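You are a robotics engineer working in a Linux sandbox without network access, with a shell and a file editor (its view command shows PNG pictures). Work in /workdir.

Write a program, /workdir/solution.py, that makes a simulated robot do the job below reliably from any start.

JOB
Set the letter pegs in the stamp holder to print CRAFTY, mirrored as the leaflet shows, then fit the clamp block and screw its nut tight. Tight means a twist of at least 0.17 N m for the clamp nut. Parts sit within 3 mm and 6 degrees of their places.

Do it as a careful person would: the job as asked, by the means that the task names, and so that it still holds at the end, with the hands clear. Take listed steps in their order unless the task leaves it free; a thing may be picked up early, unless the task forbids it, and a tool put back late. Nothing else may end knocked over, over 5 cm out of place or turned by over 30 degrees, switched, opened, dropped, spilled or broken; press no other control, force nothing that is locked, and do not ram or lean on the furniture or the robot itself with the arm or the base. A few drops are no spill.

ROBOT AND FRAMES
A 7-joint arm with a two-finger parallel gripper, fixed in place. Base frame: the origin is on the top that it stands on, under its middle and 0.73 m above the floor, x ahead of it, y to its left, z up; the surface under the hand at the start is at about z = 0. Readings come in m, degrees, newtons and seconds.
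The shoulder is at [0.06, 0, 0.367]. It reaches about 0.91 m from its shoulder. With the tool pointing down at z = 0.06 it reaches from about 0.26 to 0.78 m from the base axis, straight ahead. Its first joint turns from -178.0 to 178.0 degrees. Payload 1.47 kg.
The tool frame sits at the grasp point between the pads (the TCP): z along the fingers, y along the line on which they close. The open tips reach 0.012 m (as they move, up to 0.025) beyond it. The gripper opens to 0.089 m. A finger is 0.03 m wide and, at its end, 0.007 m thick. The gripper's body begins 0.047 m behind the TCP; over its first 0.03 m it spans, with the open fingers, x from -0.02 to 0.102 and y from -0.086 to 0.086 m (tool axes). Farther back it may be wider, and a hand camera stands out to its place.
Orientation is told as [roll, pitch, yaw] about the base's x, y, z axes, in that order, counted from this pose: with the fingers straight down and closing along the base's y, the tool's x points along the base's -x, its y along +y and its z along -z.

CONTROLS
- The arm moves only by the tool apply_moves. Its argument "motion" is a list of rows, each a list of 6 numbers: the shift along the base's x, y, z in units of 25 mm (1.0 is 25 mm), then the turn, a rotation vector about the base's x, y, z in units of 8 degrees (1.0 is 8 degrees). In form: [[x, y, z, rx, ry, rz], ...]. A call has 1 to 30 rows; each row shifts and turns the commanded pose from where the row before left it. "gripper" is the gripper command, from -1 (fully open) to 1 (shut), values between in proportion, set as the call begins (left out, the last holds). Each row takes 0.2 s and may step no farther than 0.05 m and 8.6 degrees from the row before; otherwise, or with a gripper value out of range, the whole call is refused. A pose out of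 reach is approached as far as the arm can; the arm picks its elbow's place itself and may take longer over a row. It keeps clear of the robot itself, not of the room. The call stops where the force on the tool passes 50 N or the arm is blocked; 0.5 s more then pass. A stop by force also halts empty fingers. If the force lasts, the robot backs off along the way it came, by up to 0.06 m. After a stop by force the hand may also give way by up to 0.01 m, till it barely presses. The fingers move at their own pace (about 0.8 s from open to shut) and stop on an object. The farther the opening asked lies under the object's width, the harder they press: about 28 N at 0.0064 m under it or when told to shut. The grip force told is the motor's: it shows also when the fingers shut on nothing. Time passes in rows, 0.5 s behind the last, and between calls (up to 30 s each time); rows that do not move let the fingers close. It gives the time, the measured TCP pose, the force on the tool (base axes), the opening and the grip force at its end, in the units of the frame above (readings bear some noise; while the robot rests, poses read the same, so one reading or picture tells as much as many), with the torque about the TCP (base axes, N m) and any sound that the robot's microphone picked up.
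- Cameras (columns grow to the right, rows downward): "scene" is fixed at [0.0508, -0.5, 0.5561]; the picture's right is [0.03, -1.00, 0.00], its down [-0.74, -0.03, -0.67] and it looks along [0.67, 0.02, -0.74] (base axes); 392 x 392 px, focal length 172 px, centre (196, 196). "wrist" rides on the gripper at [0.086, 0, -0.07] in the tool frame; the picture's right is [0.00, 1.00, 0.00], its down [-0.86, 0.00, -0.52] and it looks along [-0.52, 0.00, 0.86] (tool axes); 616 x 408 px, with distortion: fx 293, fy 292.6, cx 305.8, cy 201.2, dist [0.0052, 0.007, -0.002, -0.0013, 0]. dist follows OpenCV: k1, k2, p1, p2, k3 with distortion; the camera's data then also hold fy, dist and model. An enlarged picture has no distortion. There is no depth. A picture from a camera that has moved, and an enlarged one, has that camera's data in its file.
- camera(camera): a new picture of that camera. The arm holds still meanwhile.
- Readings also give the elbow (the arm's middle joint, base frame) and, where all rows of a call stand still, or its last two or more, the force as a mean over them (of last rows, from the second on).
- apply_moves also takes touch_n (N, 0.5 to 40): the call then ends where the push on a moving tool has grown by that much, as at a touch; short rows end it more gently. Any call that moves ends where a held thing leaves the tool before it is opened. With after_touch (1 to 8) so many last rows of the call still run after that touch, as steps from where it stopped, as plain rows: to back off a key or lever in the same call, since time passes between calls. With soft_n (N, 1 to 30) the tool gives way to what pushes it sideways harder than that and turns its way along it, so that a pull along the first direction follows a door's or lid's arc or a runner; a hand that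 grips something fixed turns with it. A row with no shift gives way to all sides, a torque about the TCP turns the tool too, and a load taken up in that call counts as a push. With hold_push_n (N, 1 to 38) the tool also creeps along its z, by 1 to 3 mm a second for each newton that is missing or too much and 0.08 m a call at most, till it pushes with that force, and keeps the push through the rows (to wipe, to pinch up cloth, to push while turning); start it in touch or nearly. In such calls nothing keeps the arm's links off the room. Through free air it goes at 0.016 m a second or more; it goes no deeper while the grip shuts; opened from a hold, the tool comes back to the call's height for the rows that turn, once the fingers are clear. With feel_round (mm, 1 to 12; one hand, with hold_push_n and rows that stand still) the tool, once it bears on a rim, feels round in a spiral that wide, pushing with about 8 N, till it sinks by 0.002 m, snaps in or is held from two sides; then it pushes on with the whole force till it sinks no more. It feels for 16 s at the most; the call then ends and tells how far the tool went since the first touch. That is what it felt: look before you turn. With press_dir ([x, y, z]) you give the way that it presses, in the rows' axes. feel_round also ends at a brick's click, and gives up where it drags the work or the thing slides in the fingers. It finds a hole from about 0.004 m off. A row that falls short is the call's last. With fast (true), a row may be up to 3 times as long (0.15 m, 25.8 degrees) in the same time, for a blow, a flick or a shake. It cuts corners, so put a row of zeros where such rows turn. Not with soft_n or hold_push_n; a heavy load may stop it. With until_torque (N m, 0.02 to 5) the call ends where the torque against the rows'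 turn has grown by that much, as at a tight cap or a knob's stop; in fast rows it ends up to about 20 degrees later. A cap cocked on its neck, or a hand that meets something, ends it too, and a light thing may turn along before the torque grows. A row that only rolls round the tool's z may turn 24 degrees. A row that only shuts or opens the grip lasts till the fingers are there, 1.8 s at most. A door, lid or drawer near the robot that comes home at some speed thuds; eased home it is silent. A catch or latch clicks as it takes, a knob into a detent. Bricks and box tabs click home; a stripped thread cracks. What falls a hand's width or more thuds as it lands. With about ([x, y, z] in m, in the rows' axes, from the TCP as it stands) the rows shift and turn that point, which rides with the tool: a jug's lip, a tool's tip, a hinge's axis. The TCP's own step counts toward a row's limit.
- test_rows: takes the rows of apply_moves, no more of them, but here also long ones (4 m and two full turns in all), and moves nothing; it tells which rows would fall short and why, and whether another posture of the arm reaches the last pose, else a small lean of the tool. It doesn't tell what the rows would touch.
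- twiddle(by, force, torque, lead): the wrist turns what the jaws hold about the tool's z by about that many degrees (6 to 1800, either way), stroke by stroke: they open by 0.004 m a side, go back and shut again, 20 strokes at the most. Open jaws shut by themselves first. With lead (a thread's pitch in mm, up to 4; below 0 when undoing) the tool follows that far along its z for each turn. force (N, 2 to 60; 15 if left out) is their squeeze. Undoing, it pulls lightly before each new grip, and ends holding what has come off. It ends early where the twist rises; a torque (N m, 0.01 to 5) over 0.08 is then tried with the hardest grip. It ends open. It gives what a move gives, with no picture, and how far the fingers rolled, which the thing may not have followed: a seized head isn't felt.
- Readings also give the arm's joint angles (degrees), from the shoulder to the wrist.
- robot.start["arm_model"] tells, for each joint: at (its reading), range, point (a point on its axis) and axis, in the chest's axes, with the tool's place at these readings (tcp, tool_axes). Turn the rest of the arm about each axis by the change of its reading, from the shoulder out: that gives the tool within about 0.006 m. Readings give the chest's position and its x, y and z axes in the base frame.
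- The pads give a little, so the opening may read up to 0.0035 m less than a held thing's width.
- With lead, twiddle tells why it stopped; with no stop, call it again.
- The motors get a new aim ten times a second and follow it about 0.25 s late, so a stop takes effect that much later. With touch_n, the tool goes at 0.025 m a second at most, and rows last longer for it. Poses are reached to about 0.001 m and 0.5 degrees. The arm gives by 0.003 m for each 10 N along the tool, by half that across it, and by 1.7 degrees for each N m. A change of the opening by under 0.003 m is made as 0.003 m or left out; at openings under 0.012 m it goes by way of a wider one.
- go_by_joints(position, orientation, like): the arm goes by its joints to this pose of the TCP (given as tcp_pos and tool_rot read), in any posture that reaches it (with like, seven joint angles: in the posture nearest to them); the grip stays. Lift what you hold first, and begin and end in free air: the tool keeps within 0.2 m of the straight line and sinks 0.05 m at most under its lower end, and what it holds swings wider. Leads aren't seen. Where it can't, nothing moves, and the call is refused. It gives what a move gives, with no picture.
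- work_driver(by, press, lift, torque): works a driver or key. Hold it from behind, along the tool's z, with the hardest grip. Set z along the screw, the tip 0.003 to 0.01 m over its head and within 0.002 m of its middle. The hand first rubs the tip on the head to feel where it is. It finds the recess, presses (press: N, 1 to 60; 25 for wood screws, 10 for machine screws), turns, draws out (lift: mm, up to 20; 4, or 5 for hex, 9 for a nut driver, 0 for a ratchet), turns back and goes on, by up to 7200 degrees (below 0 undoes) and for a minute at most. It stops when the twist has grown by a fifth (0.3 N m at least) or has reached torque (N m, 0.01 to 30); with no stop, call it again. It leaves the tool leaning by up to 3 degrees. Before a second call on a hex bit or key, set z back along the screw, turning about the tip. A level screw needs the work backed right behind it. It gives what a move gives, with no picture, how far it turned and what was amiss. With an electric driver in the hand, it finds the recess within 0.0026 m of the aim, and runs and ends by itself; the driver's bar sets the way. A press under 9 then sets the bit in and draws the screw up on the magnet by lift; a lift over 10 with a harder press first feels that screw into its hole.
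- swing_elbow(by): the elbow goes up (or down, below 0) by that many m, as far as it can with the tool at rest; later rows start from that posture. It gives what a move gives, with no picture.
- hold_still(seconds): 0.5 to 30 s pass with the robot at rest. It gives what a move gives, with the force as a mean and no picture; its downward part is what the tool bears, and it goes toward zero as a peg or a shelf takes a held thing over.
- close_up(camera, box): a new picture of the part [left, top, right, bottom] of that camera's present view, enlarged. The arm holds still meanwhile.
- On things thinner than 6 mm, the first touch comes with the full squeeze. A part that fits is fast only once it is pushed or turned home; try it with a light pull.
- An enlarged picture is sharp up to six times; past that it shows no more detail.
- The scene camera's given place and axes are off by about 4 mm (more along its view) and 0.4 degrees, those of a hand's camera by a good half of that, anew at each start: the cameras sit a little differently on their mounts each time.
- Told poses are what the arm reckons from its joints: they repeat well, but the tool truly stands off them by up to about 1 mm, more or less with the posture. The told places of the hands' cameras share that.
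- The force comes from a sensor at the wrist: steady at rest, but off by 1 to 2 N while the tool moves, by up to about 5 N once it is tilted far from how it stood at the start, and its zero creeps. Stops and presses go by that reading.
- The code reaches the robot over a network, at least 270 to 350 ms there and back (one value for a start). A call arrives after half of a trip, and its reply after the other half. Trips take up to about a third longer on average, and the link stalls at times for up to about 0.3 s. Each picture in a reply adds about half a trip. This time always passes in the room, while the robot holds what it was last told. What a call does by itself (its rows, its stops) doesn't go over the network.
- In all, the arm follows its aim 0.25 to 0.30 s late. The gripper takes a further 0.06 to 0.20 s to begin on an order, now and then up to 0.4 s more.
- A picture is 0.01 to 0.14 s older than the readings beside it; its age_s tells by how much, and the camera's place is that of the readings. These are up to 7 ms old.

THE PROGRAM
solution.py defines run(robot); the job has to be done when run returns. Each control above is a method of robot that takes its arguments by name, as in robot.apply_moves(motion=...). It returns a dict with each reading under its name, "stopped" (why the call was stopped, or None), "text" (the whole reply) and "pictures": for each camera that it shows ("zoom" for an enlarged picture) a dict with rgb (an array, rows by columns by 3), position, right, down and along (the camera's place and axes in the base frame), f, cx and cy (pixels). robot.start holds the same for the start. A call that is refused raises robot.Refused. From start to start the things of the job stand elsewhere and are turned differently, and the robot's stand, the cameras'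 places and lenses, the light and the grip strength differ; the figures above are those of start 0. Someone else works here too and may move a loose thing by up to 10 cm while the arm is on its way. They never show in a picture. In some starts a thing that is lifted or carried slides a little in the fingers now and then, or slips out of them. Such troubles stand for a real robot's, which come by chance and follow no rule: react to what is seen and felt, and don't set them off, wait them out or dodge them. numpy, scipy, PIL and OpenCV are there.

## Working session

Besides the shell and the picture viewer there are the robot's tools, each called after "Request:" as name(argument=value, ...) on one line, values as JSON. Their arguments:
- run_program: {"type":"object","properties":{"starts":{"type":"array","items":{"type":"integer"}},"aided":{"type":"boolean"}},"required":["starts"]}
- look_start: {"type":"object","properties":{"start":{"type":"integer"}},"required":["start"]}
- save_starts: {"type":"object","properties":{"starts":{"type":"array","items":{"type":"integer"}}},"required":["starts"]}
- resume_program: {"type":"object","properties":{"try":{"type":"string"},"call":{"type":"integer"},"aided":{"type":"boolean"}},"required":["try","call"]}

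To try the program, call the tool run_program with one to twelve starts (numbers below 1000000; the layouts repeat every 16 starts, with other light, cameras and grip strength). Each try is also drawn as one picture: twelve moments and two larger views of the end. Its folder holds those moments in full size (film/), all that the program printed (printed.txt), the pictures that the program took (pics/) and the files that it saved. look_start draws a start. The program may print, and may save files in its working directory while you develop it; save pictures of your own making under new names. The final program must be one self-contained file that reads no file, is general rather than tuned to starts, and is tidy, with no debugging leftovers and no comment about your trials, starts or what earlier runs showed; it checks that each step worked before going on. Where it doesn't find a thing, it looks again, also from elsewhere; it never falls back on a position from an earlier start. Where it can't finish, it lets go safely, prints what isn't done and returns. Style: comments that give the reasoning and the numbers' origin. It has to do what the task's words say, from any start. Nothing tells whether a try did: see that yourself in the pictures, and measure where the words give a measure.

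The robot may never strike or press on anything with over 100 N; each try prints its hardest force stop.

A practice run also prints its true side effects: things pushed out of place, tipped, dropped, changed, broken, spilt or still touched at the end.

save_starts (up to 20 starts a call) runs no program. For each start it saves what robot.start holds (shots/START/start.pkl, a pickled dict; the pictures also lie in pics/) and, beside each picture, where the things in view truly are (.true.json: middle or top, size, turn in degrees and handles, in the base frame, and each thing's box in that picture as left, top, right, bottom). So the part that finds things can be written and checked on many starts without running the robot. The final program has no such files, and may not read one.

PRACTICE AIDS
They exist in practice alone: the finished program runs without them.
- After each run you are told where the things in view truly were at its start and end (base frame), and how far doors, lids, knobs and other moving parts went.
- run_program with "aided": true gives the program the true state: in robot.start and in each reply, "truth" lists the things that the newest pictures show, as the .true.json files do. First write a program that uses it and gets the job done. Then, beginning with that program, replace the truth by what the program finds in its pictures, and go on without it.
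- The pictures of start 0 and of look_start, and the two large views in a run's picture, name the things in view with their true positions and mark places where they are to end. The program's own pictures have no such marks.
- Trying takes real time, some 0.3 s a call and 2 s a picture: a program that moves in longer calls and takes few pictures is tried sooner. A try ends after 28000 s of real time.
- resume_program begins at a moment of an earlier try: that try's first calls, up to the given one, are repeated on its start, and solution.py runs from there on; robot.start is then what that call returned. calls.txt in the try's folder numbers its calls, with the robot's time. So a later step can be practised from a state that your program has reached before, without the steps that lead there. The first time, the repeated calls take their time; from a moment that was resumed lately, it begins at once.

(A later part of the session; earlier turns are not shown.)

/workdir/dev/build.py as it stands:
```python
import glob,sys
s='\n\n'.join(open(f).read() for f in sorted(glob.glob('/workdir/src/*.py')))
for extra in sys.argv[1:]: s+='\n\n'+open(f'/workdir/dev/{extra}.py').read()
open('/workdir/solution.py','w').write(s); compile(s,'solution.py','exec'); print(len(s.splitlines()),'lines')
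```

```bash
cd /workdir; cat src/60_hands.py
```

```text
# ---------------------------------------------------------------- taking and leaving parts

FITTING, TURNING, ROUGH = "fitting", "turning", "rough"     # what a hold is good for


class Handler(Scout):
    """Picks parts up, wherever and however they lie, and sets them down."""

    def room_for(self, tools, balls, without):
        """The room that the hand has on its way straight down to each pose. The
        tips may come 2 mm closer to what is under them: a touch stops them there."""
        boxes = self.bench.obstacles(without) + self.bench.ground()
        room = [clearance([shifted(tool, rise * UP) for tool in tools], balls, boxes)
                for rise in (0.002, 0.015, 0.03, 0.06)]
        return np.min(room, 0)

    def best_first(self, tools, balls, without):
        """The indices of the poses that the hand can come down to, by room and ease."""
        room = self.room_for(tools, balls, without)
        good, last_joint = self.reachable(tools)
        cost = np.abs(last_joint - self.arm.state["joint angles"][6]) / 180 - 400 * np.minimum(room, 0.005)
        return [k for k in np.argsort(cost + np.arange(len(tools)) / len(tools)) if good[k] and room[k] > LEAST_ROOM]

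    def can_hold(self, kind, hold, frames):
        """The indices of those poses of a part at which the hand can take or leave it with this hold."""
        return self.best_first(frames @ np.linalg.inv(hold), grip_balls(held_width(kind, hold)), kind)

    def grasps(self, kind):
        """Holds worth trying, each with what it is good for."""
        bench, frame = self.bench, self.bench.parts[kind]
        if frame[2, 2] > 0.9:
            holds = fitting_holds(kind)
            for k in self.best_first(frame @ np.linalg.inv(holds), grip_balls(held_width(kind, holds[0])), kind):
                if kind.is_round or self.reachable([bench.seat(kind) @ np.linalg.inv(holds[k])])[0][0]:
                    yield holds[k], FITTING
        near = [box for box in bench.obstacles(kind) if box_distance(*box, frame[:3, 3]) < 0.3]
        spots = bench.free_spots(kind, frame[:3, 3])
        for hold, up in relay_holds(kind, frame, bench.ground(), near):
            if self.can_hold(kind, hold, frame[None]) and self.can_hold(kind, hold, resting_poses(kind, hold, up, spots)):
                yield hold, TURNING
        for hold in rough_holds(kind, frame, bench.ground(), near):
            if self.can_hold(kind, hold, frame[None]):
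                yield hold, ROUGH

    def come_over(self, kind, doubtful):
        """Brings the open hand over the part, till a fresh picture shows it where it was expected."""
        bench = self.bench
        for _ in range(4):
            place = bench.parts[kind][:3, 3]
            if (doubtful or not bench.stands_plainly(kind)) and not self.examine(kind, place):
                self.search(kind, place)
            expected = bench.parts[kind]
            for hold, use in itertools.islice(self.grasps(kind), 40):
                tool, balls = expected @ np.linalg.inv(hold), grip_balls(held_width(kind, hold))
                if self.go_to_first([self.above(tool, balls)], [[tool]]) is not None:
                    break
            else:
                raise Trouble(f"the hand cannot get at {kind.name}")
            self.arm.open_to(held_width(kind, hold) + 2 * FINGER_ROOM)
            if kind not in self.note([self.shot_of(expected[:3, 3], 0.055)]):
                self.search(kind, expected[:3, 3])
                continue
            frame = bench.parts[kind]
            if (gap(frame, expected) < 0.012 and np.linalg.norm(turn_between(expected, frame)) < 15
                    and self.room_for([frame @ np.linalg.inv(hold)], balls, kind)[0] > LEAST_ROOM - 0.001):
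                return hold, use
        raise Trouble(f"{kind.name} is not seen in the same place twice")

    def pick(self, kind, doubtful):
        """Takes a part and lifts it."""
        arm = self.arm
        hold, use = self.come_over(kind, doubtful)
        width, frame = held_width(kind, hold), self.bench.parts[kind]
        tool = frame @ np.linalg.inv(hold)
        arm.move(self.above(tool, grip_balls(width)))
        if not arm.move(tool, touch_n=5):
            if gap(arm.tool, tool) > 0.0025:
                raise Trouble(f"the hand met something on its way down to {kind.name}")
            arm.ease_off()
        arm.open_to(0)
        self.held, self.hold = kind, hold.copy()
        self.hold[[0, 2], 3] = within(arm.tool, frame[:3, 3])[[0, 2]]
        self.use = use
        del self.bench.parts[kind]
        self.lift()
        if not grips(arm.opening, width):
            self.use = ROUGH

    def lift(self, hover=HOVER):
        """Straight up, till the hand and its load are over everything else."""
        goal = self.above(self.arm.tool, self.balls(), hover)
        if gap(goal, self.arm.tool) > 0.001:
            free = self.arm.move(goal, touch_n=12) if self.held else self.arm.move(goal, step=0.02)
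            self.check_grip()
            if not free:
                raise Trouble("something holds the hand down")

    def check_grip(self):
        """No part is thinner than the nut's 9 mm."""
        if self.held and self.arm.opening < 0.005:
            name, self.held = self.held.name, None
            raise Trouble(f"{name} is not in the fingers")

    def let_go(self):
        """Opens the fingers and draws them off; the part is taken to be where they left it."""
        self.check_grip()
        kind, self.held = self.held, None
        self.bench.parts[kind] = self.arm.tool @ self.hold
        self.arm.open_to(self.arm.opening + 2 * FINGER_ROOM)
        self.lift()

    def look_at_hold(self, radius):
        """Checks how the part sits in the fingers now: it may have slid or swivelled.
        Gives the shot, and whether it shows the part clearly."""
        self.check_grip()
        kind, tool = self.held, self.arm.tool
        frame = tool @ self.hold
        shot = self.shot_of(frame[:3, 3], radius)
        sighting = sight_held(self.develop(shot), kind, tool, self.hold, grip_middle(kind, self.hold))
        seen, is_clear = sighting.as_fitted, sighting.score > SURE - 0.1
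        # Changes under 1.5 mm and 2.5 degrees are within this picture's error.
        if is_clear and (gap(seen, frame) > 0.0015 or np.linalg.norm(turn_between(frame, seen)) > 2.5):
            # The pads centre the part more truly than the picture shows.
            centred, self.hold = self.hold[1, 3], np.linalg.inv(tool) @ seen
            self.hold[1, 3] = centred
        return shot, is_clear

    def lets_go_on(self, kind, frames):
        """Which of a part's resting poses, all on one face, let the hand turn it further."""
        good = np.zeros(len(frames), bool)
        if uprightness(kind, frames[0][2, :3]) < 0.9:
            for hold, _ in relay_holds(kind, frames[0], self.bench.ground(), [])[:4]:
                good[self.can_hold(kind, hold, frames)] = True
        return good

    def bring_over_spot(self):
        """Takes the held part over a free spot; gives the pose in which it is to rest there."""
        kind, hold = self.held, self.hold
        spots = self.bench.free_spots(kind, self.arm.tool[:3, 3])
        ups = [up for up in resting_ups(kind, hold[1, :3]) if hold[2, :3] @ up < -0.2]
        for up in sorted(ups, key=lambda up: -uprightness(kind, up)):
            frames = resting_poses(kind, hold, up, spots)
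            onward, tools = self.lets_go_on(kind, frames), frames @ np.linalg.inv(hold)
            order = sorted(self.can_hold(kind, hold, frames), key=lambda k: not onward[k])[:8]
            index = self.go_to_first([self.above(tools[k], self.balls()) for k in order], tools[order, None])
            if index is not None:
                return frames[order[index]]
        return None

    def set_down(self):
        """Stands the held part on a free spot of the mat, as near to upright as the hold allows."""
        arm, bench, kind = self.arm, self.bench, self.held
        for _ in range(0 if self.use == ROUGH else 3):
            frame = self.bring_over_spot()
            if frame is None:
                break
            bench.spots_tried[kind].append(frame[:3, 3])
            self.note([self.look_at_hold(0.07)[0]])
            tool = frame @ np.linalg.inv(self.hold)
            if self.room_for([tool], np.vstack([self.balls(), grip_balls(arm.opening)]), kind)[0] > 0:
                arm.move(self.above(tool, self.balls()))
                arm.move(shifted(tool, -0.002 * UP), touch_n=4)
                self.check_grip()
                if gap(arm.tool, tool) < 0.005:
                    arm.ease_off()
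                    self.let_go()
                    bench.parts[kind] = laid_flat(kind, bench.parts[kind], bench.mat)
                    return
                self.lift()
        self.put_aside()

    def put_aside(self):
        """Lowers a part of unknown hold onto a free spot till it touches, and lets it settle there."""
        arm, kind = self.arm, self.held
        for spot in self.bench.free_spots(kind, arm.tool[:3, 3]):
            tools = np.array([pose(spot + (tip_reach(arm.opening) + 0.002) * UP, turn(UP, spin) @ FINGERS_DOWN)
                              for spin in range(0, 360, 20)])
            order = self.best_first(tools, grip_balls(arm.opening), kind)[:3]
            # The longest part may hang 50 mm under the tips.
            index = self.go_to_first([self.above(tools[k], self.balls(), 0.05) for k in order], tools[order, None])
            if index is not None:
                arm.move(tools[order[index]], touch_n=3)
                arm.ease_off()
                self.let_go()
                del self.bench.parts[kind]
                return
        raise Trouble(f"there is no place to set {kind.name} down")
```

```bash
cd /workdir; cat src/40_arm.py src/45_grasps.py
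```

```text
# ---------------------------------------------------------------- the arm

SHOULDER = np.array([0.06, 0, 0.367])
FULL_OPENING = 0.0888
CAMERA = pose((0.086, 0, -0.0708),
              np.array([[0, 1, 0], [-0.855, 0, -0.5186], [-0.5186, 0, 0.855]]).T)


def tip_reach(opening):
    """How far the tips lie beyond the TCP: they ride on 55 mm links, which
    gives the 12 mm when open and the 25 mm at most of the data sheet."""
    return np.sqrt(0.055 ** 2 - (opening / 2 - 0.0089) ** 2) - 0.030


def hand_balls(opening):
    """The hand as balls (x, y, z, radius) in the tool frame. The fingers are
    true to size; the body, whose shape is known less well, has 5 mm to spare."""
    tip, balls = tip_reach(opening), []
    for side in (-1, 1):
        pad = side * opening / 2
        balls += [(x, pad + side * 0.0035, tip - back, 0.0035)
                  for x in np.linspace(-0.0125, 0.0125, 5) for back in (0.0035, 0.010, 0.017)]
        balls += [(x, pad + side * 0.0035, tip - 0.001, 0.001) for x in (-0.0143, 0.0143)]
        balls += [(x, pad + side * 0.007, tip - back, 0.0065)
                  for x in (-0.009, 0, 0.009) for back in (0.026, 0.036)]
        balls += [(x, pad + side * 0.012, tip - 0.051, 0.013) for x in (-0.005, 0.005)]
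        balls += [(0, side * (0.04 + opening / 4), -0.062, 0.024), (0, side * 0.02, -0.072, 0.026),
                  (0, side * 0.025, -0.115, 0.043), (0.087, side * 0.008, -0.080, 0.032)]
    # A boss stands 56 mm out from the body on the side away from the camera.
    balls += [(-0.046, y, z, 0.013) for y in (-0.012, 0) for z in (-0.091, -0.104, -0.117)]
    balls += [(0.05, 0, -0.10, 0.025), (0, 0, -0.16, 0.05), (0, 0, -0.2, 0.05), (0, 0, -0.247, 0.06)]
    return np.array(balls)


def finger_boxes(opening):
    """What of the hand its camera sees, in the tool frame."""
    tip, pad = tip_reach(opening), opening / 2 + 0.001
    return [box for side in (-1, 1) for box in (
        slab((-0.016, 0.016), (side * pad, side * (pad + 0.012)), (tip - 0.05, tip)),
        slab((-0.02, 0.02), (side * pad, side * (pad + 0.04)), (-0.06, tip - 0.04)))]


class Chain:
    """The arm's kinematics, for many poses at once."""

    def __init__(self, start):
        model = start["arm_model"]
        chest = pose(start["chest position"], np.transpose(start["chest axes"]))
        self.zero = np.radians(model["at"])
        self.limits = np.radians(model["range"])
        self.points = carry(chest, model["point"])
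        self.axes = unit(np.array(model["axis"]) @ chest[:3, :3].T)
        self.tool = chest @ pose(model["tcp"], np.transpose(model["tool_axes"]))

    def forward(self, joints):
        axes, shift = np.eye(3)[None], np.zeros((len(joints), 3))
        points, directions = [], []
        for k in range(7):
            points.append(axes @ self.points[k] + shift)
            directions.append(axes @ self.axes[k] + 0 * shift)
            step = Rotation.from_rotvec(np.outer(joints[:, k] - self.zero[k], self.axes[k]))
            axes = axes @ step.as_matrix()
            shift = points[-1] - axes @ self.points[k]
        return (axes @ self.tool[:3, 3] + shift, axes @ self.tool[:3, :3],
                np.stack(points, 1), np.stack(directions, 1))

    def solve(self, tools):
        """Elbow-up joint angles, whether they reach each pose with some
        margin, and the places of the elbow and the wrist."""
        tools = np.asarray(tools)
        place, axes = tools[:, :3, 3], tools[:, :3, :3]
        joints = np.tile(np.radians([0, 30, 0, 105, 0, 45, 0.0]), (len(tools), 1))
        joints[:, 0] = np.radians(heading(place - 0.2 * axes[:, :, 2]))
        level = unit(np.cross(axes[:, :, 1] * (1, 1, 0), -UP))
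        joints[:, 6] = np.radians(wrap(np.degrees(joints[:, 0]) - heading(level)))
        for count in range(24):
            at, at_axes, points, directions = self.forward(joints)
            twist = Rotation.from_matrix(axes @ at_axes.transpose(0, 2, 1)).as_rotvec()
            error = np.hstack([place - at, 0.3 * twist])
            jacobian = np.concatenate([np.cross(directions, at[:, None] - points),
                                       0.3 * directions], 2).transpose(0, 2, 1)
            # The spare freedom keeps the upper arm and the forearm little twisted.
            wish = -joints * (0, 0, 0.3, 0, 0.1, 0, 0) * (count < 18)
            damped = jacobian @ jacobian.transpose(0, 2, 1) + 3e-4 * np.eye(6)
            pull = np.linalg.solve(damped, error[..., None] - jacobian @ wish[..., None])
            step = wish + (jacobian.transpose(0, 2, 1) @ pull)[..., 0]
            joints = joints + step / np.maximum(1, np.abs(step).max(1, keepdims=True) / 0.4)
        joints[:, 6] = np.radians(wrap(np.degrees(joints[:, 6])))
        room = np.degrees(np.minimum(joints - self.limits[:, 0], self.limits[:, 1] - joints))
        # The arm is straight at an elbow angle of about 23 degrees, and close to itself when fully folded.
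        good = ((np.linalg.norm(error, axis=1) < 0.001) & (room > (8, 5, 8, 6, 8, 5, 8)).all(1)
                & (joints[:, 3] > np.radians(42)))
        return np.degrees(joints), good, points[:, 3], points[:, 5]


def polar(tool, last_joint):
    """A tool pose as radius, bearing, height, spin and tilt. Moving evenly in
    these numbers keeps the hand away from the base and turns the wrist the way
    round that its last joint allows."""
    bearing = heading(tool[:3, 3])
    axes = turn(UP, -bearing) @ tool[:3, :3]
    tilt = swing(-UP, axes[:, 2])
    spin = -heading(tilt.T @ axes[:, 0])
    return np.r_[np.hypot(*tool[:2, 3]), bearing, tool[2, 3], last_joint + wrap(spin - last_joint),
                 Rotation.from_matrix(tilt).as_rotvec(degrees=True)]


def from_polar(numbers):
    radius, bearing, height, spin = numbers[:4]
    axes = turn(numbers[4:], 1) @ turn(UP, 180 - spin) @ FINGERS_DOWN
    return flat_pose(0, 0, 0, bearing) @ pose((radius, 0, height), axes)


def line(start, end, step=0.045):
    """Poses from start (left out) to end, one for each row."""
    twist = turn_between(start, end)
    count = int(max(1, np.ceil(gap(start, end) / step), np.ceil(np.linalg.norm(twist) / 8)))
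    return [pose(start[:3, 3] + t * (end[:3, 3] - start[:3, 3]), turn(twist, t) @ start[:3, :3])
            for t in np.arange(1, count + 1) / count]


def arc(start, end):
    """Poses between two sets of polar numbers, one for each row."""
    count = 1
    while True:
        path = [from_polar(start + t * (end - start)) for t in np.linspace(0, 1, count + 1)]
        worst = max(max(gap(a, b) / 0.045, np.linalg.norm(turn_between(a, b)) / 8.3)
                    for a, b in zip(path, path[1:]))
        if worst <= 1:
            return path[1:]
        count = max(count + 1, int(count * worst))


class Arm:
    """The robot's controls, in terms of poses."""

    def __init__(self, robot):
        self.robot = robot
        self.state = robot.start
        self.chain = Chain(robot.start)
        self.lens = robot.start["pictures"]["wrist"]

    @property
    def tool(self):
        axes = Rotation.from_euler("xyz", self.state["tool_rot"], degrees=True).as_matrix()
        return pose(self.state["tcp_pos"], axes @ FINGERS_DOWN)

    @property
    def opening(self):
        return self.state["gripper_width"]

    @property
    def force(self):
        return np.array(self.state.get("mean force", self.state["force"]))

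    def rows(self, path):
        return [[*((b[:3, 3] - a[:3, 3]) / 0.025), *(turn_between(a, b) / 8)]
                for a, b in zip([self.tool] + path, path)]

    def follow(self, path, **options):
        """Runs the poses as rows; tells whether all of them ran. Two still rows
        at the end let the arm, which lags by 0.3 s, arrive."""
        rows = self.rows(path) + [[0] * 6] * 2
        for first in range(0, len(rows), 30):
            self.state = self.robot.apply_moves(motion=rows[first:first + 30], **options)
            if self.state["stopped"] or any("out of reach" in key for key in self.state):
                return False
        return True

    def move(self, goal, step=0.045, **options):
        return self.follow(line(self.tool, goal, step), **options)

    def shift(self, shift, step=0.045, **options):
        return self.move(shifted(self.tool, shift), step, **options)

    def ease_off(self):
        """Takes the load off what the tool bears on: the arm gives by 0.3 mm a newton."""
        self.shift((0.0003 * max(self.force[2], 0) + 0.0006) * UP)

    def can_follow(self, path):
        picks = np.unique(np.linspace(0, len(path) - 1, 30).round().astype(int))
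        return "would fall short" not in self.robot.test_rows(motion=self.rows([path[k] for k in picks]))

    def raise_elbow(self):
        """The controller lets the elbow drift sideways, which costs reach and
        changes the arm's small errors; this brings it back on top."""
        elbow = self.chain.solve([self.tool])[2][0]
        if elbow[2] - self.state["elbow"][2] > 0.01:
            self.state = self.robot.swing_elbow(by=float(elbow[2] - self.state["elbow"][2]) + 0.01)

    def open_to(self, opening):
        command = float(np.clip(1 - 2 * opening / FULL_OPENING, -1, 1))
        self.state = self.robot.apply_moves(motion=[[0] * 6], gripper=command)

    def twiddle(self, **options):
        self.state = self.robot.twiddle(**options)
        return self.state

    def picture(self, camera):
        return self.robot.camera(camera=camera)["pictures"][camera]

    def enlarge(self, box):
        return self.robot.close_up(camera="wrist", box=[int(edge) for edge in box])["pictures"]["zoom"]

    def box_about(self, point, radius):
        """The part of the hand camera's view that holds a ball about the point."""
        lens = self.lens
        x, y, depth = within(self.tool @ CAMERA, point)
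        depth = max(depth, 0.03)
        size = np.array(lens["rgb"].shape[1::-1])
        # Past six times an enlargement shows no more detail.
        half = size / 2 * np.clip(2 * lens["f"] * radius / depth / size[1], 1 / 6, 1)
        middle = np.clip([lens["cx"] + lens["f"] * x / depth, lens["cy"] + lens["f"] * y / depth], half, size - half)
        return [*(middle - half), *(middle + half)]
# ---------------------------------------------------------------- ways to hold a part
# A hold is the part's pose in the tool frame.

FINGER_ROOM = 0.007     # between each open pad and the part
LEAST_ROOM = 0.0025     # between the hand and what is beside it
LEAST_HEIGHT = 0.0007   # between the hand and what is under it, where a touch would stop it
# The wide pads can't turn the flat nut over and also stand it right on the mat; they let it go this much higher.
NUT_GAP = 0.006


def held_width(kind, hold):
    return np.ptp(kind.hull @ hold[1, :3])


def grips(opening, width):
    """The pads give, so the opening may read up to 3.5 mm less than the width held."""
    return -0.0035 < opening - width < 0.0015


def grip_balls(width):
    """The hand both open round a part and shut on it."""
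    return np.vstack([hand_balls(width + 2 * FINGER_ROOM), hand_balls(width)])


def fitting_holds(kind):
    """The holds with which a part can go straight into the holder: from above,
    with the pads over the rails.

    The middle between the tips is given in the part's frame. A peg stands out
    past the pads' edge by 2.5 mm or more, so that it meets its neighbour before
    they do. The block stands 8 mm above the rails, and the nut's disc is 9 mm thick."""
    tips = {BLOCK: [(0.005, 0, 0.003), (-0.002, 0, 0.003), (0.012, 0, 0.003)],
            NUT: [(0, 0, -0.003)]}.get(kind, [(0.0095, 0, 0), (0.012, 0, 0)])
    reach = tip_reach(2 * kind.half[1])
    return [pose((0, 0, reach), FINGERS_DOWN @ turn(UP, spin)) @ pose(np.negative(place))
            for place in tips for spin in range(0, 360, 15 if kind.is_round else 180)]


def fits_still(kind, tips, tilt):
    """Whether a part can go into the holder with the tips at this place in its frame."""
    if kind is NUT:
        return abs(tips[0]) < 0.008 and abs(tips[1]) < 0.008 and tips[2] < 0.001 and tilt < 5
    if kind is BLOCK:
        return tips[0] > -0.005 and 0 < tips[2] - 0.015 * np.sin(np.radians(tilt)) < 0.007
    return 0.0075 < tips[0] < 0.015 and -0.003 < tips[2] < 0.01 and tilt < 5


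def uprightness(kind, up):
    """1 for a part whose own direction up points up, as it must in the holder."""
    return abs(up[2]) if kind is BLOCK else up[2]


def resting_ups(kind, closing):
    """The part's own directions that can point up while the jaws close level."""
    along = UP if kind.is_round else np.roll(np.eye(3)[np.abs(closing).argmax()], 1)
    return [sign * way for way in (along, unit(np.cross(closing, along))) for sign in (1, -1)]


def under_pads(kind, holds):
    """Points all through a part (of a round one, along its axis) in the tool
    frame, and which of them lie between the pads."""
    grid = np.array(list(itertools.product(np.linspace(-0.9, 0.9, 7), repeat=3))) * kind.half
    if kind.is_round:
        grid *= (0.2, 0.2, 1)
    points = grid @ holds[:, :3, :3].transpose(0, 2, 1) + holds[:, None, :3, 3]
    tip = tip_reach(held_width(kind, holds[0]))
    return points, (np.abs(points[..., 0]) < 0.014) & (points[..., 2] < tip - 0.001) & (points[..., 2] > tip - 0.03)


def grip_middle(kind, hold):
    points, gripped = under_pads(kind, hold[None])
    return points[gripped].mean(0) if gripped.any() else hold[:3, 3]


def hand_height(kind, holds, balls, up):
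    """How high the hand stays above the mat when the part rests with its own
    direction up pointing up. The holds differ in their places only."""
    way = holds[0, :3, :3] @ up
    return (balls[:, :3] @ way - balls[:, 3]).min() - holds[:, :3, 3] @ way - (kind.hull @ up).min()


def relay_holds(kind, frame, ground, near):
    """Holds with which a part can be taken to a free spot, and be turned about
    the line of the jaws on the way, each with the part's direction that is then
    to point up; those that bring it nearest to upright come first."""
    up = frame[2, :3]
    if kind.is_round:
        level = heading(np.cross(UP, up))
        closings = [turn(UP, level + spin) @ EX for spin in range(0, 360, 30)]
    else:
        closings = [*np.eye(3), *-np.eye(3)]
    steps = np.arange(-0.014, 0.0141, 0.001 if kind.is_round else 0.002)
    offsets = np.array(list(itertools.product(steps, [0], steps)))
    found = []
    for closing, pitch in itertools.product(closings, range(-70, 71, 10)):
        if abs(closing @ up) > 0.25:
            continue
        fingers = turn(closing, pitch) @ unit(closing * (closing @ up) - up)
        axes = np.array([np.cross(closing, fingers), closing, fingers])
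        width = held_width(kind, pose(axes=axes))
        balls = grip_balls(width)
        holds = np.array([pose(offset + tip_reach(width) * UP, axes) for offset in offsets])
        cover = under_pads(kind, holds)[1].mean(1) / (1.7 if kind.is_round else 1)
        holds, cover = holds[cover > 0.25], cover[cover > 0.25]
        tools = frame @ np.linalg.inv(holds)
        above = clearance(tools, balls, ground)
        keep = above > LEAST_HEIGHT
        if not keep.any():
            continue
        holds, cover, above = holds[keep], cover[keep], above[keep]
        room = clearance(tools[keep], balls, near) if near else np.ones(len(holds))
        for new_up in resting_ups(kind, closing):
            way, height = axes @ new_up, hand_height(kind, holds, balls, new_up)
            worth = np.minimum(cover, 0.55) + 40 * np.minimum(room, 0.008) + 20 * np.minimum(np.minimum(height, above), 0.005)
            worth[(room < LEAST_ROOM) | (height < LEAST_HEIGHT - NUT_GAP * kind.is_round)] = 0
            if worth.any() and way[2] < -0.3:
                slant = abs(pitch) + angle(way, -UP)
                k = np.argmax(worth - np.abs(holds[:, 0, 3]))
                found.append((5 * uprightness(kind, new_up) + worth[k] - slant / 300, holds[k], new_up))
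    return [each[1:] for each in sorted(found, key=lambda each: -each[0])]


def rough_holds(kind, frame, ground, near):
    """Holds from straight above for a part that lies so that its faces can't be
    got at. The pads turn it as they shut, so where it then sits isn't known."""
    points, found = carry(frame, kind.hull), []
    top = points[:, 2].max()
    depths = np.arange(0.003, min(top - points[:, 2].min(), 0.02), 0.001)
    for spin in heading(frame[:3, np.abs(frame[2, :3]).argmin()]) + np.arange(0, 360, 15):
        axes = turn(UP, spin) @ FINGERS_DOWN
        across = (points - frame[:3, 3]) @ axes[:, 1]
        width = np.ptp(across)
        middle = frame[:3, 3] * (1, 1, 0) + (across.max() - width / 2) * axes[:, 1]
        for aside in (0, -0.008, 0.008):
            tools = [pose(middle + aside * axes[:, 0] + (top - depth + tip_reach(width)) * UP, axes) for depth in depths]
            # The tips may come closer to what is under them than to what is beside them.
            free = clearance([shifted(tool, 0.002 * UP) for tool in tools], grip_balls(width), ground + near) > LEAST_ROOM
            if free[0]:
                deepest = np.cumprod(free).sum() - 1
                found.append((min(depths[deepest], 0.012) - width / 3 - abs(aside) / 4, np.linalg.inv(tools[deepest]) @ frame))
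    return [hold for _, hold in sorted(found, key=lambda each: -each[0])]


def resting_poses(kind, hold, up, spots):
    """The poses, by spot and yaw, in which a held part can be let go with its own direction up pointing up."""
    side = unit(np.cross(hold[1, :3], up))
    axes = np.array([side, np.cross(up, side), up])
    lacking = LEAST_HEIGHT - hand_height(kind, hold[None], grip_balls(held_width(kind, hold)), up)[0]
    height = kind.depth_below(axes) + np.clip(lacking, 0, NUT_GAP + 0.001)
    return np.array([pose(spot + height * UP, turn(UP, yaw) @ axes) for spot in spots for yaw in range(0, 360, 20)])


def view_poses(point, distance, spins, pitches):
    """Tool poses that show a point 12 degrees above the picture's middle, clear of the fingers."""
    offset = carry(CAMERA, distance * turn(EX, 12) @ UP)
    turns = [turn(UP, spin) @ turn(EY, pitch) @ FINGERS_DOWN for pitch in pitches for spin in spins]
    return np.array([pose(point - axes @ offset, axes) for axes in turns])
```

```bash
cd /workdir; cat src/50_worker.py src/35_world.py
```

```text
# ---------------------------------------------------------------- moving about and looking

HOVER = 0.007       # the hand and its load travel this far over the tallest thing on the mat


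class Scout:
    """Moves the hand between the things on the bench and keeps track of them."""

    def __init__(self, robot):
        self.arm = Arm(robot)
        self.mount, self.gains = np.eye(4), 1.0
        self.bench = None
        self.held, self.hold, self.use = None, None, None   # what the fingers hold, how, and to what end
        self.fitted = []

    def balls(self):
        hand = hand_balls(self.arm.opening)
        if self.held is None:
            return hand
        return np.vstack([hand, np.pad(carry(self.hold, self.held.corners), ((0, 0), (0, 1)))])

    def above(self, tool, balls, hover=HOVER):
        """The pose raised to where it passes over everything on the mat."""
        lowest = (carry(tool, balls[:, :3])[:, 2] - balls[:, 3]).min()
        return shifted(tool, max(self.bench.clutter_top() + hover - lowest, 0) * UP)

    def room_for_links(self, elbows, wrists):
        """The links are about 0.1 m thick. With the hand nearly level, the wrist comes low."""
        share = np.linspace(0, 1, 6)[:, None, None]
        links = np.vstack([elbows + share * (wrists - elbows), elbows + share[:4] * (SHOULDER - elbows)])
        boxes = [STAND[0], STAND[2], self.bench.clutter(), *self.bench.backdrop()]
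        return np.min([box_distance(*box, links).min(0) for box in boxes], 0) - 0.05

    def reachable(self, tools):
        """Which poses the arm reaches with its links clear of everything, and
        where its last joint then stands."""
        joints, good, elbows, wrists = self.arm.chain.solve(tools)
        return good & (self.room_for_links(elbows, wrists) > 0.01), joints[:, 6]

    def route(self, goal, onward=()):
        """A way to the goal over all that lies on the bench, and as low as may be,
        provided that the arm can go on from there through the onward poses."""
        arm, balls = self.arm, self.balls()
        good, last_joint = self.reachable([goal, *onward])
        if not good.all():
            return None

        def room(tools):
            return min(clearance(tools, balls, [self.bench.clutter(), *self.bench.furniture()]).min(),
                       self.room_for_links(*arm.chain.solve(tools)[2:]).min())

        least = min(0.005, room([arm.tool, goal]) - 0.002)
        ends = polar(arm.tool, arm.state["joint angles"][6]), polar(goal, last_joint[0])
        for height, inner, outer in ((0, 0, 1), (0.15, 0, 1), (0.15, 0.36, 0.68), (0.22, 0.36, 0.62), (0.3, 0.38, 0.55)):
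            bends = [np.r_[np.clip(end[0], inner, outer), end[1], max(end[2], height), end[3:]] for end in ends]
            legs = [arc(a, b) for a, b in zip([ends[0], *bends], [*bends, ends[1]]) if np.any(a != b)]
            # A still row at each bend keeps the lagging arm from cutting the corner.
            path = [each for leg in legs for each in leg + leg[-1:]][:-1] or [goal]
            if room(path) > least and arm.can_follow([*path, *onward]):
                return path
        return None

    def go_to_first(self, goals, onwards=None):
        """Goes to the first goal to which there is a way; tells which that was."""
        self.arm.raise_elbow()
        for index, goal in enumerate(goals):
            path = self.route(goal, () if onwards is None else onwards[index])
            if path:
                if not self.arm.follow(path):
                    raise Trouble(f"the way was cut short ({self.arm.state['stopped']})")
                self.arm.raise_elbow()
                return index
        return None

    def go_to_view(self, tools, costs):
        """Goes to the cheapest of the poses, counting the wrist's turn as well."""
        good, last_joint = self.reachable(tools)
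        good &= clearance(tools, self.balls(), self.bench.furniture()) > 0.015
        good &= clearance(tools, self.balls(), [self.bench.clutter()]) > HOVER
        costs = costs + np.abs(last_joint - self.arm.state["joint angles"][6]) / 10
        return self.go_to_first([tools[k] for k in np.argsort(costs) if good[k]][:6]) is not None

    def shoot(self, box):
        """The raw picture, with what hides parts of it."""
        return self.arm.enlarge(box), moved(self.arm.tool, finger_boxes(self.arm.opening))

    def shot_of(self, point, radius):
        return self.shoot(self.arm.box_about(point, radius))

    def develop(self, shot, blinds=()):
        data, fingers = shot
        return Picture(data, self.mount, self.gains, [*fingers, *self.bench.furniture(), *blinds])

    def shots_over(self, x, y):
        """Two enlarged halves of the view from 0.33 m over a place in the mat's frame."""
        pitches, spins = (15, 0, 30, -15, -30), np.arange(0, 360, 30)
        tools = view_poses(carry(self.bench.mat, (x, y, 0)), 0.33, heading(self.bench.mat[:3, 0]) + spins, pitches)
        # The picture is wider than high, and so is the mat.
        costs = np.add.outer(np.abs(np.subtract(pitches, 15)), 60 * np.abs(np.cos(np.radians(spins)))).ravel()
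        if not self.go_to_view(tools, costs):
            return []
        height, width = self.arm.lens["rgb"].shape[:2]
        return [self.shoot([left * width, 0, (left + 0.62) * width, 0.62 * height]) for left in (0, 0.38)]

    def note(self, shots):
        """Records the loose parts that the shots show; tells which these are."""
        bench = self.bench
        blinds = bench.holder_boxes() + [(bench.parts[kind], kind.half) for kind in self.fitted]
        if self.held:
            blinds.append((self.arm.tool @ self.hold, self.held.half + 0.002))
        loose = [kind for kind in KINDS if kind not in self.fitted and kind is not self.held]
        found = sight_parts([self.develop(shot, blinds) for shot in shots], loose, bench.mat, bench.parts)
        for kind, sighting in found.items():
            bench.parts[kind] = sighting.frame_like(bench.parts.get(kind))
        return found

    def examine(self, kind, point):
        """Finds the whole pose of a part from three sides; tells whether it is there.
        Rays that slant by 32 degrees see the faces as well as the top. Of a part
        known to lie on its side, the two ends are looked at first: they tell which way round it is."""
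        bench, shots, rays = self.bench, [], []
        former = bench.parts.get(kind)
        ends = [] if former is None or abs(former[2, 2]) > 0.7 else [UP + side * former[:3, 2] for side in (-1, 1)]
        solids = bench.holder_boxes() + bench.part_boxes(kind)
        tools = view_poses(point, 0.22, np.arange(0, 360, 30), (-30, -13, 0, 15, 32, 50))
        eyes = (tools @ CAMERA)[:, :3, 3]
        blocked = 100 * np.array([hidden(eye, point, solids) for eye in eyes])
        for count in range(3):
            apart = np.min([angle(eyes - point, ray) for ray in rays], 0) if rays else 0
            costs = (3 * angle(eyes - point, ends[count]) if count < len(ends)
                     else np.abs(angle(eyes - point, UP) - 32) - 3 * np.minimum(apart, 50))
            if self.go_to_view(tools, costs + blocked):
                shots.append(self.shot_of(point, 0.055))
                rays.append(carry(self.arm.tool, CAMERA[:3, 3]) - point)
        if len(shots) < 2:
            return False
        pictures = [self.develop(shot, solids) for shot in shots]
        sighting = sight_askew(pictures, kind, point, solids + bench.ground())
        if sighting.score < SURE:
            return False
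        # What lies all but flat does lie flat, and then its height is known better than pictures tell it.
        flat = laid_flat(kind, sighting.frame, bench.mat)
        if gap(flat, sighting.frame) < 0.0025 and np.linalg.norm(turn_between(flat, sighting.frame)) < 4:
            sighting = sight_near(pictures, kind, flat)
        bench.parts[kind] = sighting.frame_like(former)
        return True

    def make_out(self, kind, shots):
        """Examines the spots of the shots that look most like a part lying askew."""
        bench, suspects = self.bench, []
        for shot in shots:
            picture = self.develop(shot, bench.part_boxes(kind))
            for _, pixel in likely_pixels(picture, [kind], bench.mat):
                on_holder = hidden(picture.eye, picture.on_level(pixel, 0), bench.holder_boxes()[:4])
                sighting = sight_askew([picture], kind, picture.on_level(pixel, 0.05 if on_holder else 0.02))
                suspects.append((sighting.score * ramp(sighting.in_sight, 0.2, 0.8), sighting.frame[:3, 3]))
        tried = []
        for score, point in sorted(suspects, key=lambda each: -each[0]):
            if score > SURE - 0.1 and len(tried) < 2 and all(np.linalg.norm(point - other) > 0.015 for other in tried):
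                tried.append(point)
                if self.examine(kind, point):
                    return True
        return False

    def find_mat(self):
        """From the fixed camera; failing that, the hand camera looks all round."""
        arm = self.arm
        pictures = [Picture(arm.picture("scene"))]
        for _ in range(6):
            pictures.append(Picture(arm.picture("wrist")))
            mat, share = search_mat(pictures)
            if share > 0.45:
                return mat
            now = polar(arm.tool, arm.state["joint angles"][6])
            arm.follow(arc(now, np.r_[now[:3], wrap(now[3] + 80) * 0.9, now[4:]]))
        raise Trouble("the mat is nowhere to be seen")

    def survey(self):
        """Finds the mat, the holder, the leaflet and the parts."""
        self.bench = bench = Bench(self.find_mat())
        side = np.sign(within(bench.mat, self.arm.tool[:3, 3])[0]) or 1
        shots = [shot for x, y in ((0.19, -0.07), (0.19, 0.11), (-0.19, 0.11), (-0.19, -0.07))
                 for shot in self.shots_over(side * x, y)]
        pictures = [self.develop(shot) for shot in shots]
        bench.mat, _ = fit_mat(pictures, search_mat(pictures)[0])
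        self.gains = white_balance(pictures, bench.mat)
        self.calibrate()
        bench.leaflet = find_leaflet([Picture(data, self.mount, 1.0, fingers) for data, fingers in shots], bench.mat)
        self.note(shots)
        for kind in ORDER:
            if kind not in bench.parts:
                self.make_out(kind, shots)

    def calibrate(self):
        """Looks at the holder with the hand upright and turned four ways, which
        shows where the hand's axis truly lies in the camera's view."""
        bench, shots = self.bench, []
        stations = [(-0.03, 0.15, 90), (-0.03, 0.105, 180), (0.03, 0.15, 270), (0.03, 0.105, 0)]
        tools = [[bench.mat @ pose((x, 0, z), turn(UP, spin + extra) @ FINGERS_DOWN) for extra in (0, 25, -25)]
                 for x, z, spin in stations]
        for index in np.argsort(self.reachable([each[0] for each in tools])[1]):
            if self.go_to_first(tools[index]) is not None:
                shots.append(self.shot_of(carry(bench.mat, (0, 0, 0.03)), 0.075))
        holder, self.mount, share = fit_holder([self.develop(shot) for shot in shots], bench.mat)
        if len(shots) < 3 or share < 0.6:
            raise Trouble("the holder is not seen clearly")
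        bench.holder = holder
        bench.mat = flat_pose(*holder[:2, 3], 0, heading(holder[:3, 0]))

    def search(self, kind, near):
        """Looks for a part about the given place, then all over the bench, and then again from other places."""
        self.bench.parts.pop(kind, None)
        near = within(self.bench.mat, near)[:2]
        sweeps = [sorted(itertools.product(xs, ys), key=lambda place: np.linalg.norm(place - near))
                  for xs, ys in (((-0.36, -0.12, 0.12, 0.36), (-0.24, -0.06, 0.12)),
                                 ((-0.5, -0.25, 0, 0.25, 0.5), (-0.33, -0.15, 0.04)))]
        for place in [near, *sweeps[0], *sweeps[1]]:
            shots = self.shots_over(*place)
            if kind in self.note(shots) or self.make_out(kind, shots):
                return
        raise Hopeless(f"{kind.name} is nowhere to be seen")
# ---------------------------------------------------------------- what stands where

STAND = [slab((-0.14, 0.14), (-0.127, 0.213), (0, 0.10)),       # the robot's plate,
         slab((-0.075, 0.075), (-0.075, 0.075), (0, 0.42)),     # its column
         slab((-0.138, -0.082), (0.147, 0.203), (0, 1.2))]      # and its pole
CLEATS = slab((-0.09, 0.09), (-0.0263, 0.0263), (0, 0.014))
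STUD = slab((STUD_X - 0.003, STUD_X + 0.003), (-0.003, 0.003), (FLOOR, STUD_TOP))
ROW_TOP = 0.066         # the pegs in the holder, with 2 mm to spare


class Bench:
    """What the pictures have shown so far, as boxes to keep clear of."""

    def __init__(self, mat):
        self.mat = self.holder = mat
        self.leaflet = None
        self.parts = {}
        self.spots_tried = {kind: [] for kind in ORDER}

    def ground(self):
        return moved(self.mat, [slab((-2, 2), (-2, 2), (-1, 0)),
                                (pose(), np.r_[MAT_HALF, MAT_TOP])])

    def clutter_top(self):
        """Only a part that has fallen onto others stands higher than the row of pegs."""
        return max([ROW_TOP] + [carry(frame, kind.corners)[:, 2].max() for kind, frame in self.parts.items()])

    def clutter(self):
        return slab((-2, 2), (-2, 2), (0, self.clutter_top()))

    def backdrop(self):
        """The leaflet, which leans back by 30 degrees, the strip on either side of
        it, where a sample leans by 15 degrees, and the wall behind. Till the
        leaflet is found, it counts as standing all along the mat's far edge."""
        foot, half = ((self.mat @ pose((0, 0.15, 0)), 1.0) if self.leaflet is None
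                      else (self.leaflet, LEAFLET_HALF))
        strip = self.mat @ pose((within(self.mat, foot[:3, 3])[0], 0.18, 0), turn(EX, -15))
        return (moved(foot @ pose(axes=turn(EX, -30)), [slab((-half, half), (0, 0.1), (0, 0.31))])
                + moved(strip, [slab((side * half, side * 1.1), (0, 0.3), (0, 0.25)) for side in (-1, 1)])
                + moved(self.mat, [slab((-1, 1), (0.41, 1), (0, 1))]))

    def furniture(self):
        return STAND + self.backdrop()

    def holder_boxes(self):
        return moved(self.holder, [*HOLDER_BOXES, STUD]) + moved(self.mat, [CLEATS])

    def part_boxes(self, without=None):
        return [(frame @ kind.box[0], kind.box[1]) for kind, frame in self.parts.items() if kind is not without]

    def obstacles(self, without=None):
        return self.furniture() + self.holder_boxes() + self.part_boxes(without)

    def is_on_holder(self, kind):
        """Whether a part reaches into the room over the holder's channel."""
        points = np.abs(within(self.holder, carry(self.parts[kind], kind.hull)))
        return np.any((points[:, 0] < 0.08) & (points[:, 1] < 0.0147))

    def stands_plainly(self, kind):
        """Whether a part stands upright and well away from the mat's edge and the
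        holder, so that its height is beyond doubt and one picture tells its pose."""
        frame = self.parts[kind]
        points = carry(frame, kind.hull)
        return (frame[2, 2] > 0.999 and np.abs(beyond_mat(self.mat, points)).min() > 0.005
                and box_distance(*CLEATS, within(self.mat, points)).min() > 0.002 and not self.is_on_holder(kind))

    def seat(self, kind):
        """Where a part belongs: the pegs side by side from the end wall, at
        x = -0.076, the block's hole over the stud and the nut on the block."""
        if kind is NUT:
            return self.holder @ pose((STUD_X, 0, FLOOR + 0.020 + NUT.depth_below(np.eye(3))))
        x = STUD_X - HOLE_X if kind is BLOCK else -0.068 + 0.016 * PEGS.index(kind)
        return self.holder @ pose((x, 0, FLOOR + kind.half[2]))

    def free_spots(self, kind, near):
        """Places on the mat with room all round and in easy reach, the best first.
        Those tried last for this part are left out: something may be amiss there."""
        grid = np.stack(np.meshgrid(np.arange(-0.26, 0.27, 0.02), np.arange(-0.09, 0.1, 0.02), MAT_TOP), -1)
        spots = carry(self.mat, grid.reshape(-1, 3))
        room = np.min([box_distance(*box, spots) for box in self.obstacles(kind)], 0)
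        cost = (0.05 * np.linalg.norm(spots - near, axis=1) - np.minimum(room, 0.075)
                + np.maximum(np.abs(np.hypot(spots[:, 0], spots[:, 1]) - 0.5) - 0.1, 0))
        chosen = []
        for spot in spots[np.argsort(cost)]:
            others = chosen + self.spots_tried[kind][-3:]
            if len(chosen) < 6 and all(np.linalg.norm(spot[:2] - other[:2]) > 0.05 for other in others):
                chosen.append(spot)
        return chosen


def clearance(tools, balls, boxes):
    """For each tool pose, the least distance between the balls and the boxes."""
    tools = np.asarray(tools)
    points = balls[:, :3] @ tools[:, :3, :3].transpose(0, 2, 1) + tools[:, None, :3, 3]
    return np.min([(box_distance(*box, points) - balls[:, 3]).min(1) for box in boxes], 0)
```

```bash
cd /workdir; ls runs 2>/dev/null | tail -20; ls; cat dev/res.sh; cat dev/lg.sh; cat dev/t_plan.py
```

```text
027_start34
027_start35
027_start36
027_start37
027_start39
027_start40
027_start43
027_start44
028_start32
029_start32
030_start32
030_start35
030_start48
030_start49
031_start53
031_start57
031_start58
032_start53
032_start70
032_start78
backup
data
dev
pics
runs
shots
solution.py
src
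start0
# res.sh N: build for resume_program with N parts fitted
cd /workdir; python dev/build.py spy x_resume; sed -i "s/int('NNN')/$1/" solution.py
# lg.sh RUN from to
awk -F'#' -v a=$2 -v b=$3 '{split($2,x," "); n=x[1]; if(n>=a&&n<=b) print}' /workdir/runs/$1*/log.txt | cut -d'#' -f2- | sed 's/  */ /g; s/apply_moves//; s/; the commanded.*//' | grep -v "^[0-9]* \(note\|let_go\|look_at_hold\|is_seated\|line_up\|come_over\)" | cut -c1-170
# kinematic mock: how many relays till a part can be fitted. t_plan.py seed count
exec(open('/workdir/dev/load.py').read())
from multiprocessing import Pool
C=pickle.load(open('/workdir/data/calib.pkl','rb'))
class R:
    class Refused(Exception): pass
    def __init__(s,n): s.start=pickle.load(open(f'/workdir/shots/{n}/start.pkl','rb')); s.st=dict(s.start); s.chain=Chain(s.start)
    def apply_moves(s,motion,gripper=None,**k):
        st=s.st=dict(s.st,stopped=None); Rm=Rotation.from_euler('xyz',st['tool_rot'],degrees=True); p=np.array(st['tcp_pos'])
        for r in motion: p=p+np.array(r[:3])*.025; Rm=Rotation.from_rotvec(np.array(r[3:])*8,degrees=True)*Rm
        st['tcp_pos']=p; st['tool_rot']=Rm.as_euler('xyz',degrees=True)
        j,g,e,w=s.chain.solve([pose(p,Rm.as_matrix()@FINGERS_DOWN)]); st['joint angles']=j[0]; st['elbow']=e[0]
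        if gripper is not None: st['gripper_width']=st['gripper_width']-2*FINGER_ROOM if gripper>=1 else (1-gripper)/2*FULL_OPENING
        return st
    def test_rows(s,**k): return ''
class Mock(Fitter):
    def note(s,shots): return s.bench.parts
    def examine(s,*a): return True
    def shot_of(s,*a): return None
    def look_at_hold(s,*a): return None,True
    def put_aside(s): raise Trouble('put aside (%s)'%s.use)
def one(seed):
    rng=np.random.default_rng(seed); n=seed%16; d=data(n); h,mount,g=C[n]; mat=h.copy(); mat[2,3]=0
    T=d['truth']['stamp leaflet']; B=Bench(mat); B.holder=h; B.leaflet=flat_pose(*T['centre'][:2],0,T['yaw'])@pose((0,-.1,0))
    kind=ORDER[rng.choice([0,3,5,6,6,7,7]) if len(sys.argv)<4 else int(sys.argv[3])]
    for k in KINDS:
        t=d['truth'][true_name(k)]; B.parts[k]=B.seat(k) if k in ORDER[:ORDER.index(kind)] else flat_pose(*t['centre'],t['yaw'])
    while True:
        f=laid_flat(kind,pose(carry(mat,(rng.uniform(-.3,.3),rng.uniform(-.17,.13),0))*(1,1,0)+(0,0,.02),Rotation.random(random_state=rng).as_matrix()),mat)
        if min(box_distance(*b,carry(f,kind.hull)).min() for b in B.obstacles(kind))>0.001 and abs(beyond_mat(mat,f[:3,3]))>.02: break
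    if len(sys.argv)>4:
        kind=ORDER[seed//16]
        for k in ORDER: t=d['truth'][true_name(k)]; B.parts[k]=B.seat(k) if k in ORDER[:seed//16] else laid_flat(k,flat_pose(*t['centre'],t['yaw'])@pose(axes=turn(EX,90*(t['tilt']>45))),mat)
        f=B.parts[kind]
    B.parts[kind]=f; room=min(box_distance(*b,carry(f,kind.hull)).min() for b in B.obstacles(kind))
    W=Mock(R(n)); W.bench=B; W.arm.follow([]); ups=[]; t=time.time(); msg=''
    try:
        for _ in range(7):
            ups.append(int(round(B.parts[kind][2,2]))); W.pick(kind,False)
            if W.use==FITTING: break
            W.set_down()
    except Trouble as e: msg=str(e)
    return seed,kind.name,ups,msg,np.round(within(mat,f[:3,3])[:2],2),'r %.2f room %.0f t %.0f'%(np.hypot(*f[:2,3]),room*1e3,time.time()-t)
if __name__=='__main__':
    import collections,os
    res=Pool(os.cpu_count()).map(one,range(int(sys.argv[1]),int(sys.argv[1])+int(sys.argv[2])))
    print(collections.Counter((r[1].split()[0 if 'peg' in r[1] else 1],str(r[2]),r[3]) for r in res))
    for r in res:
        if r[3] or len(r[2])>3-r[2][0]: print(*r)
```

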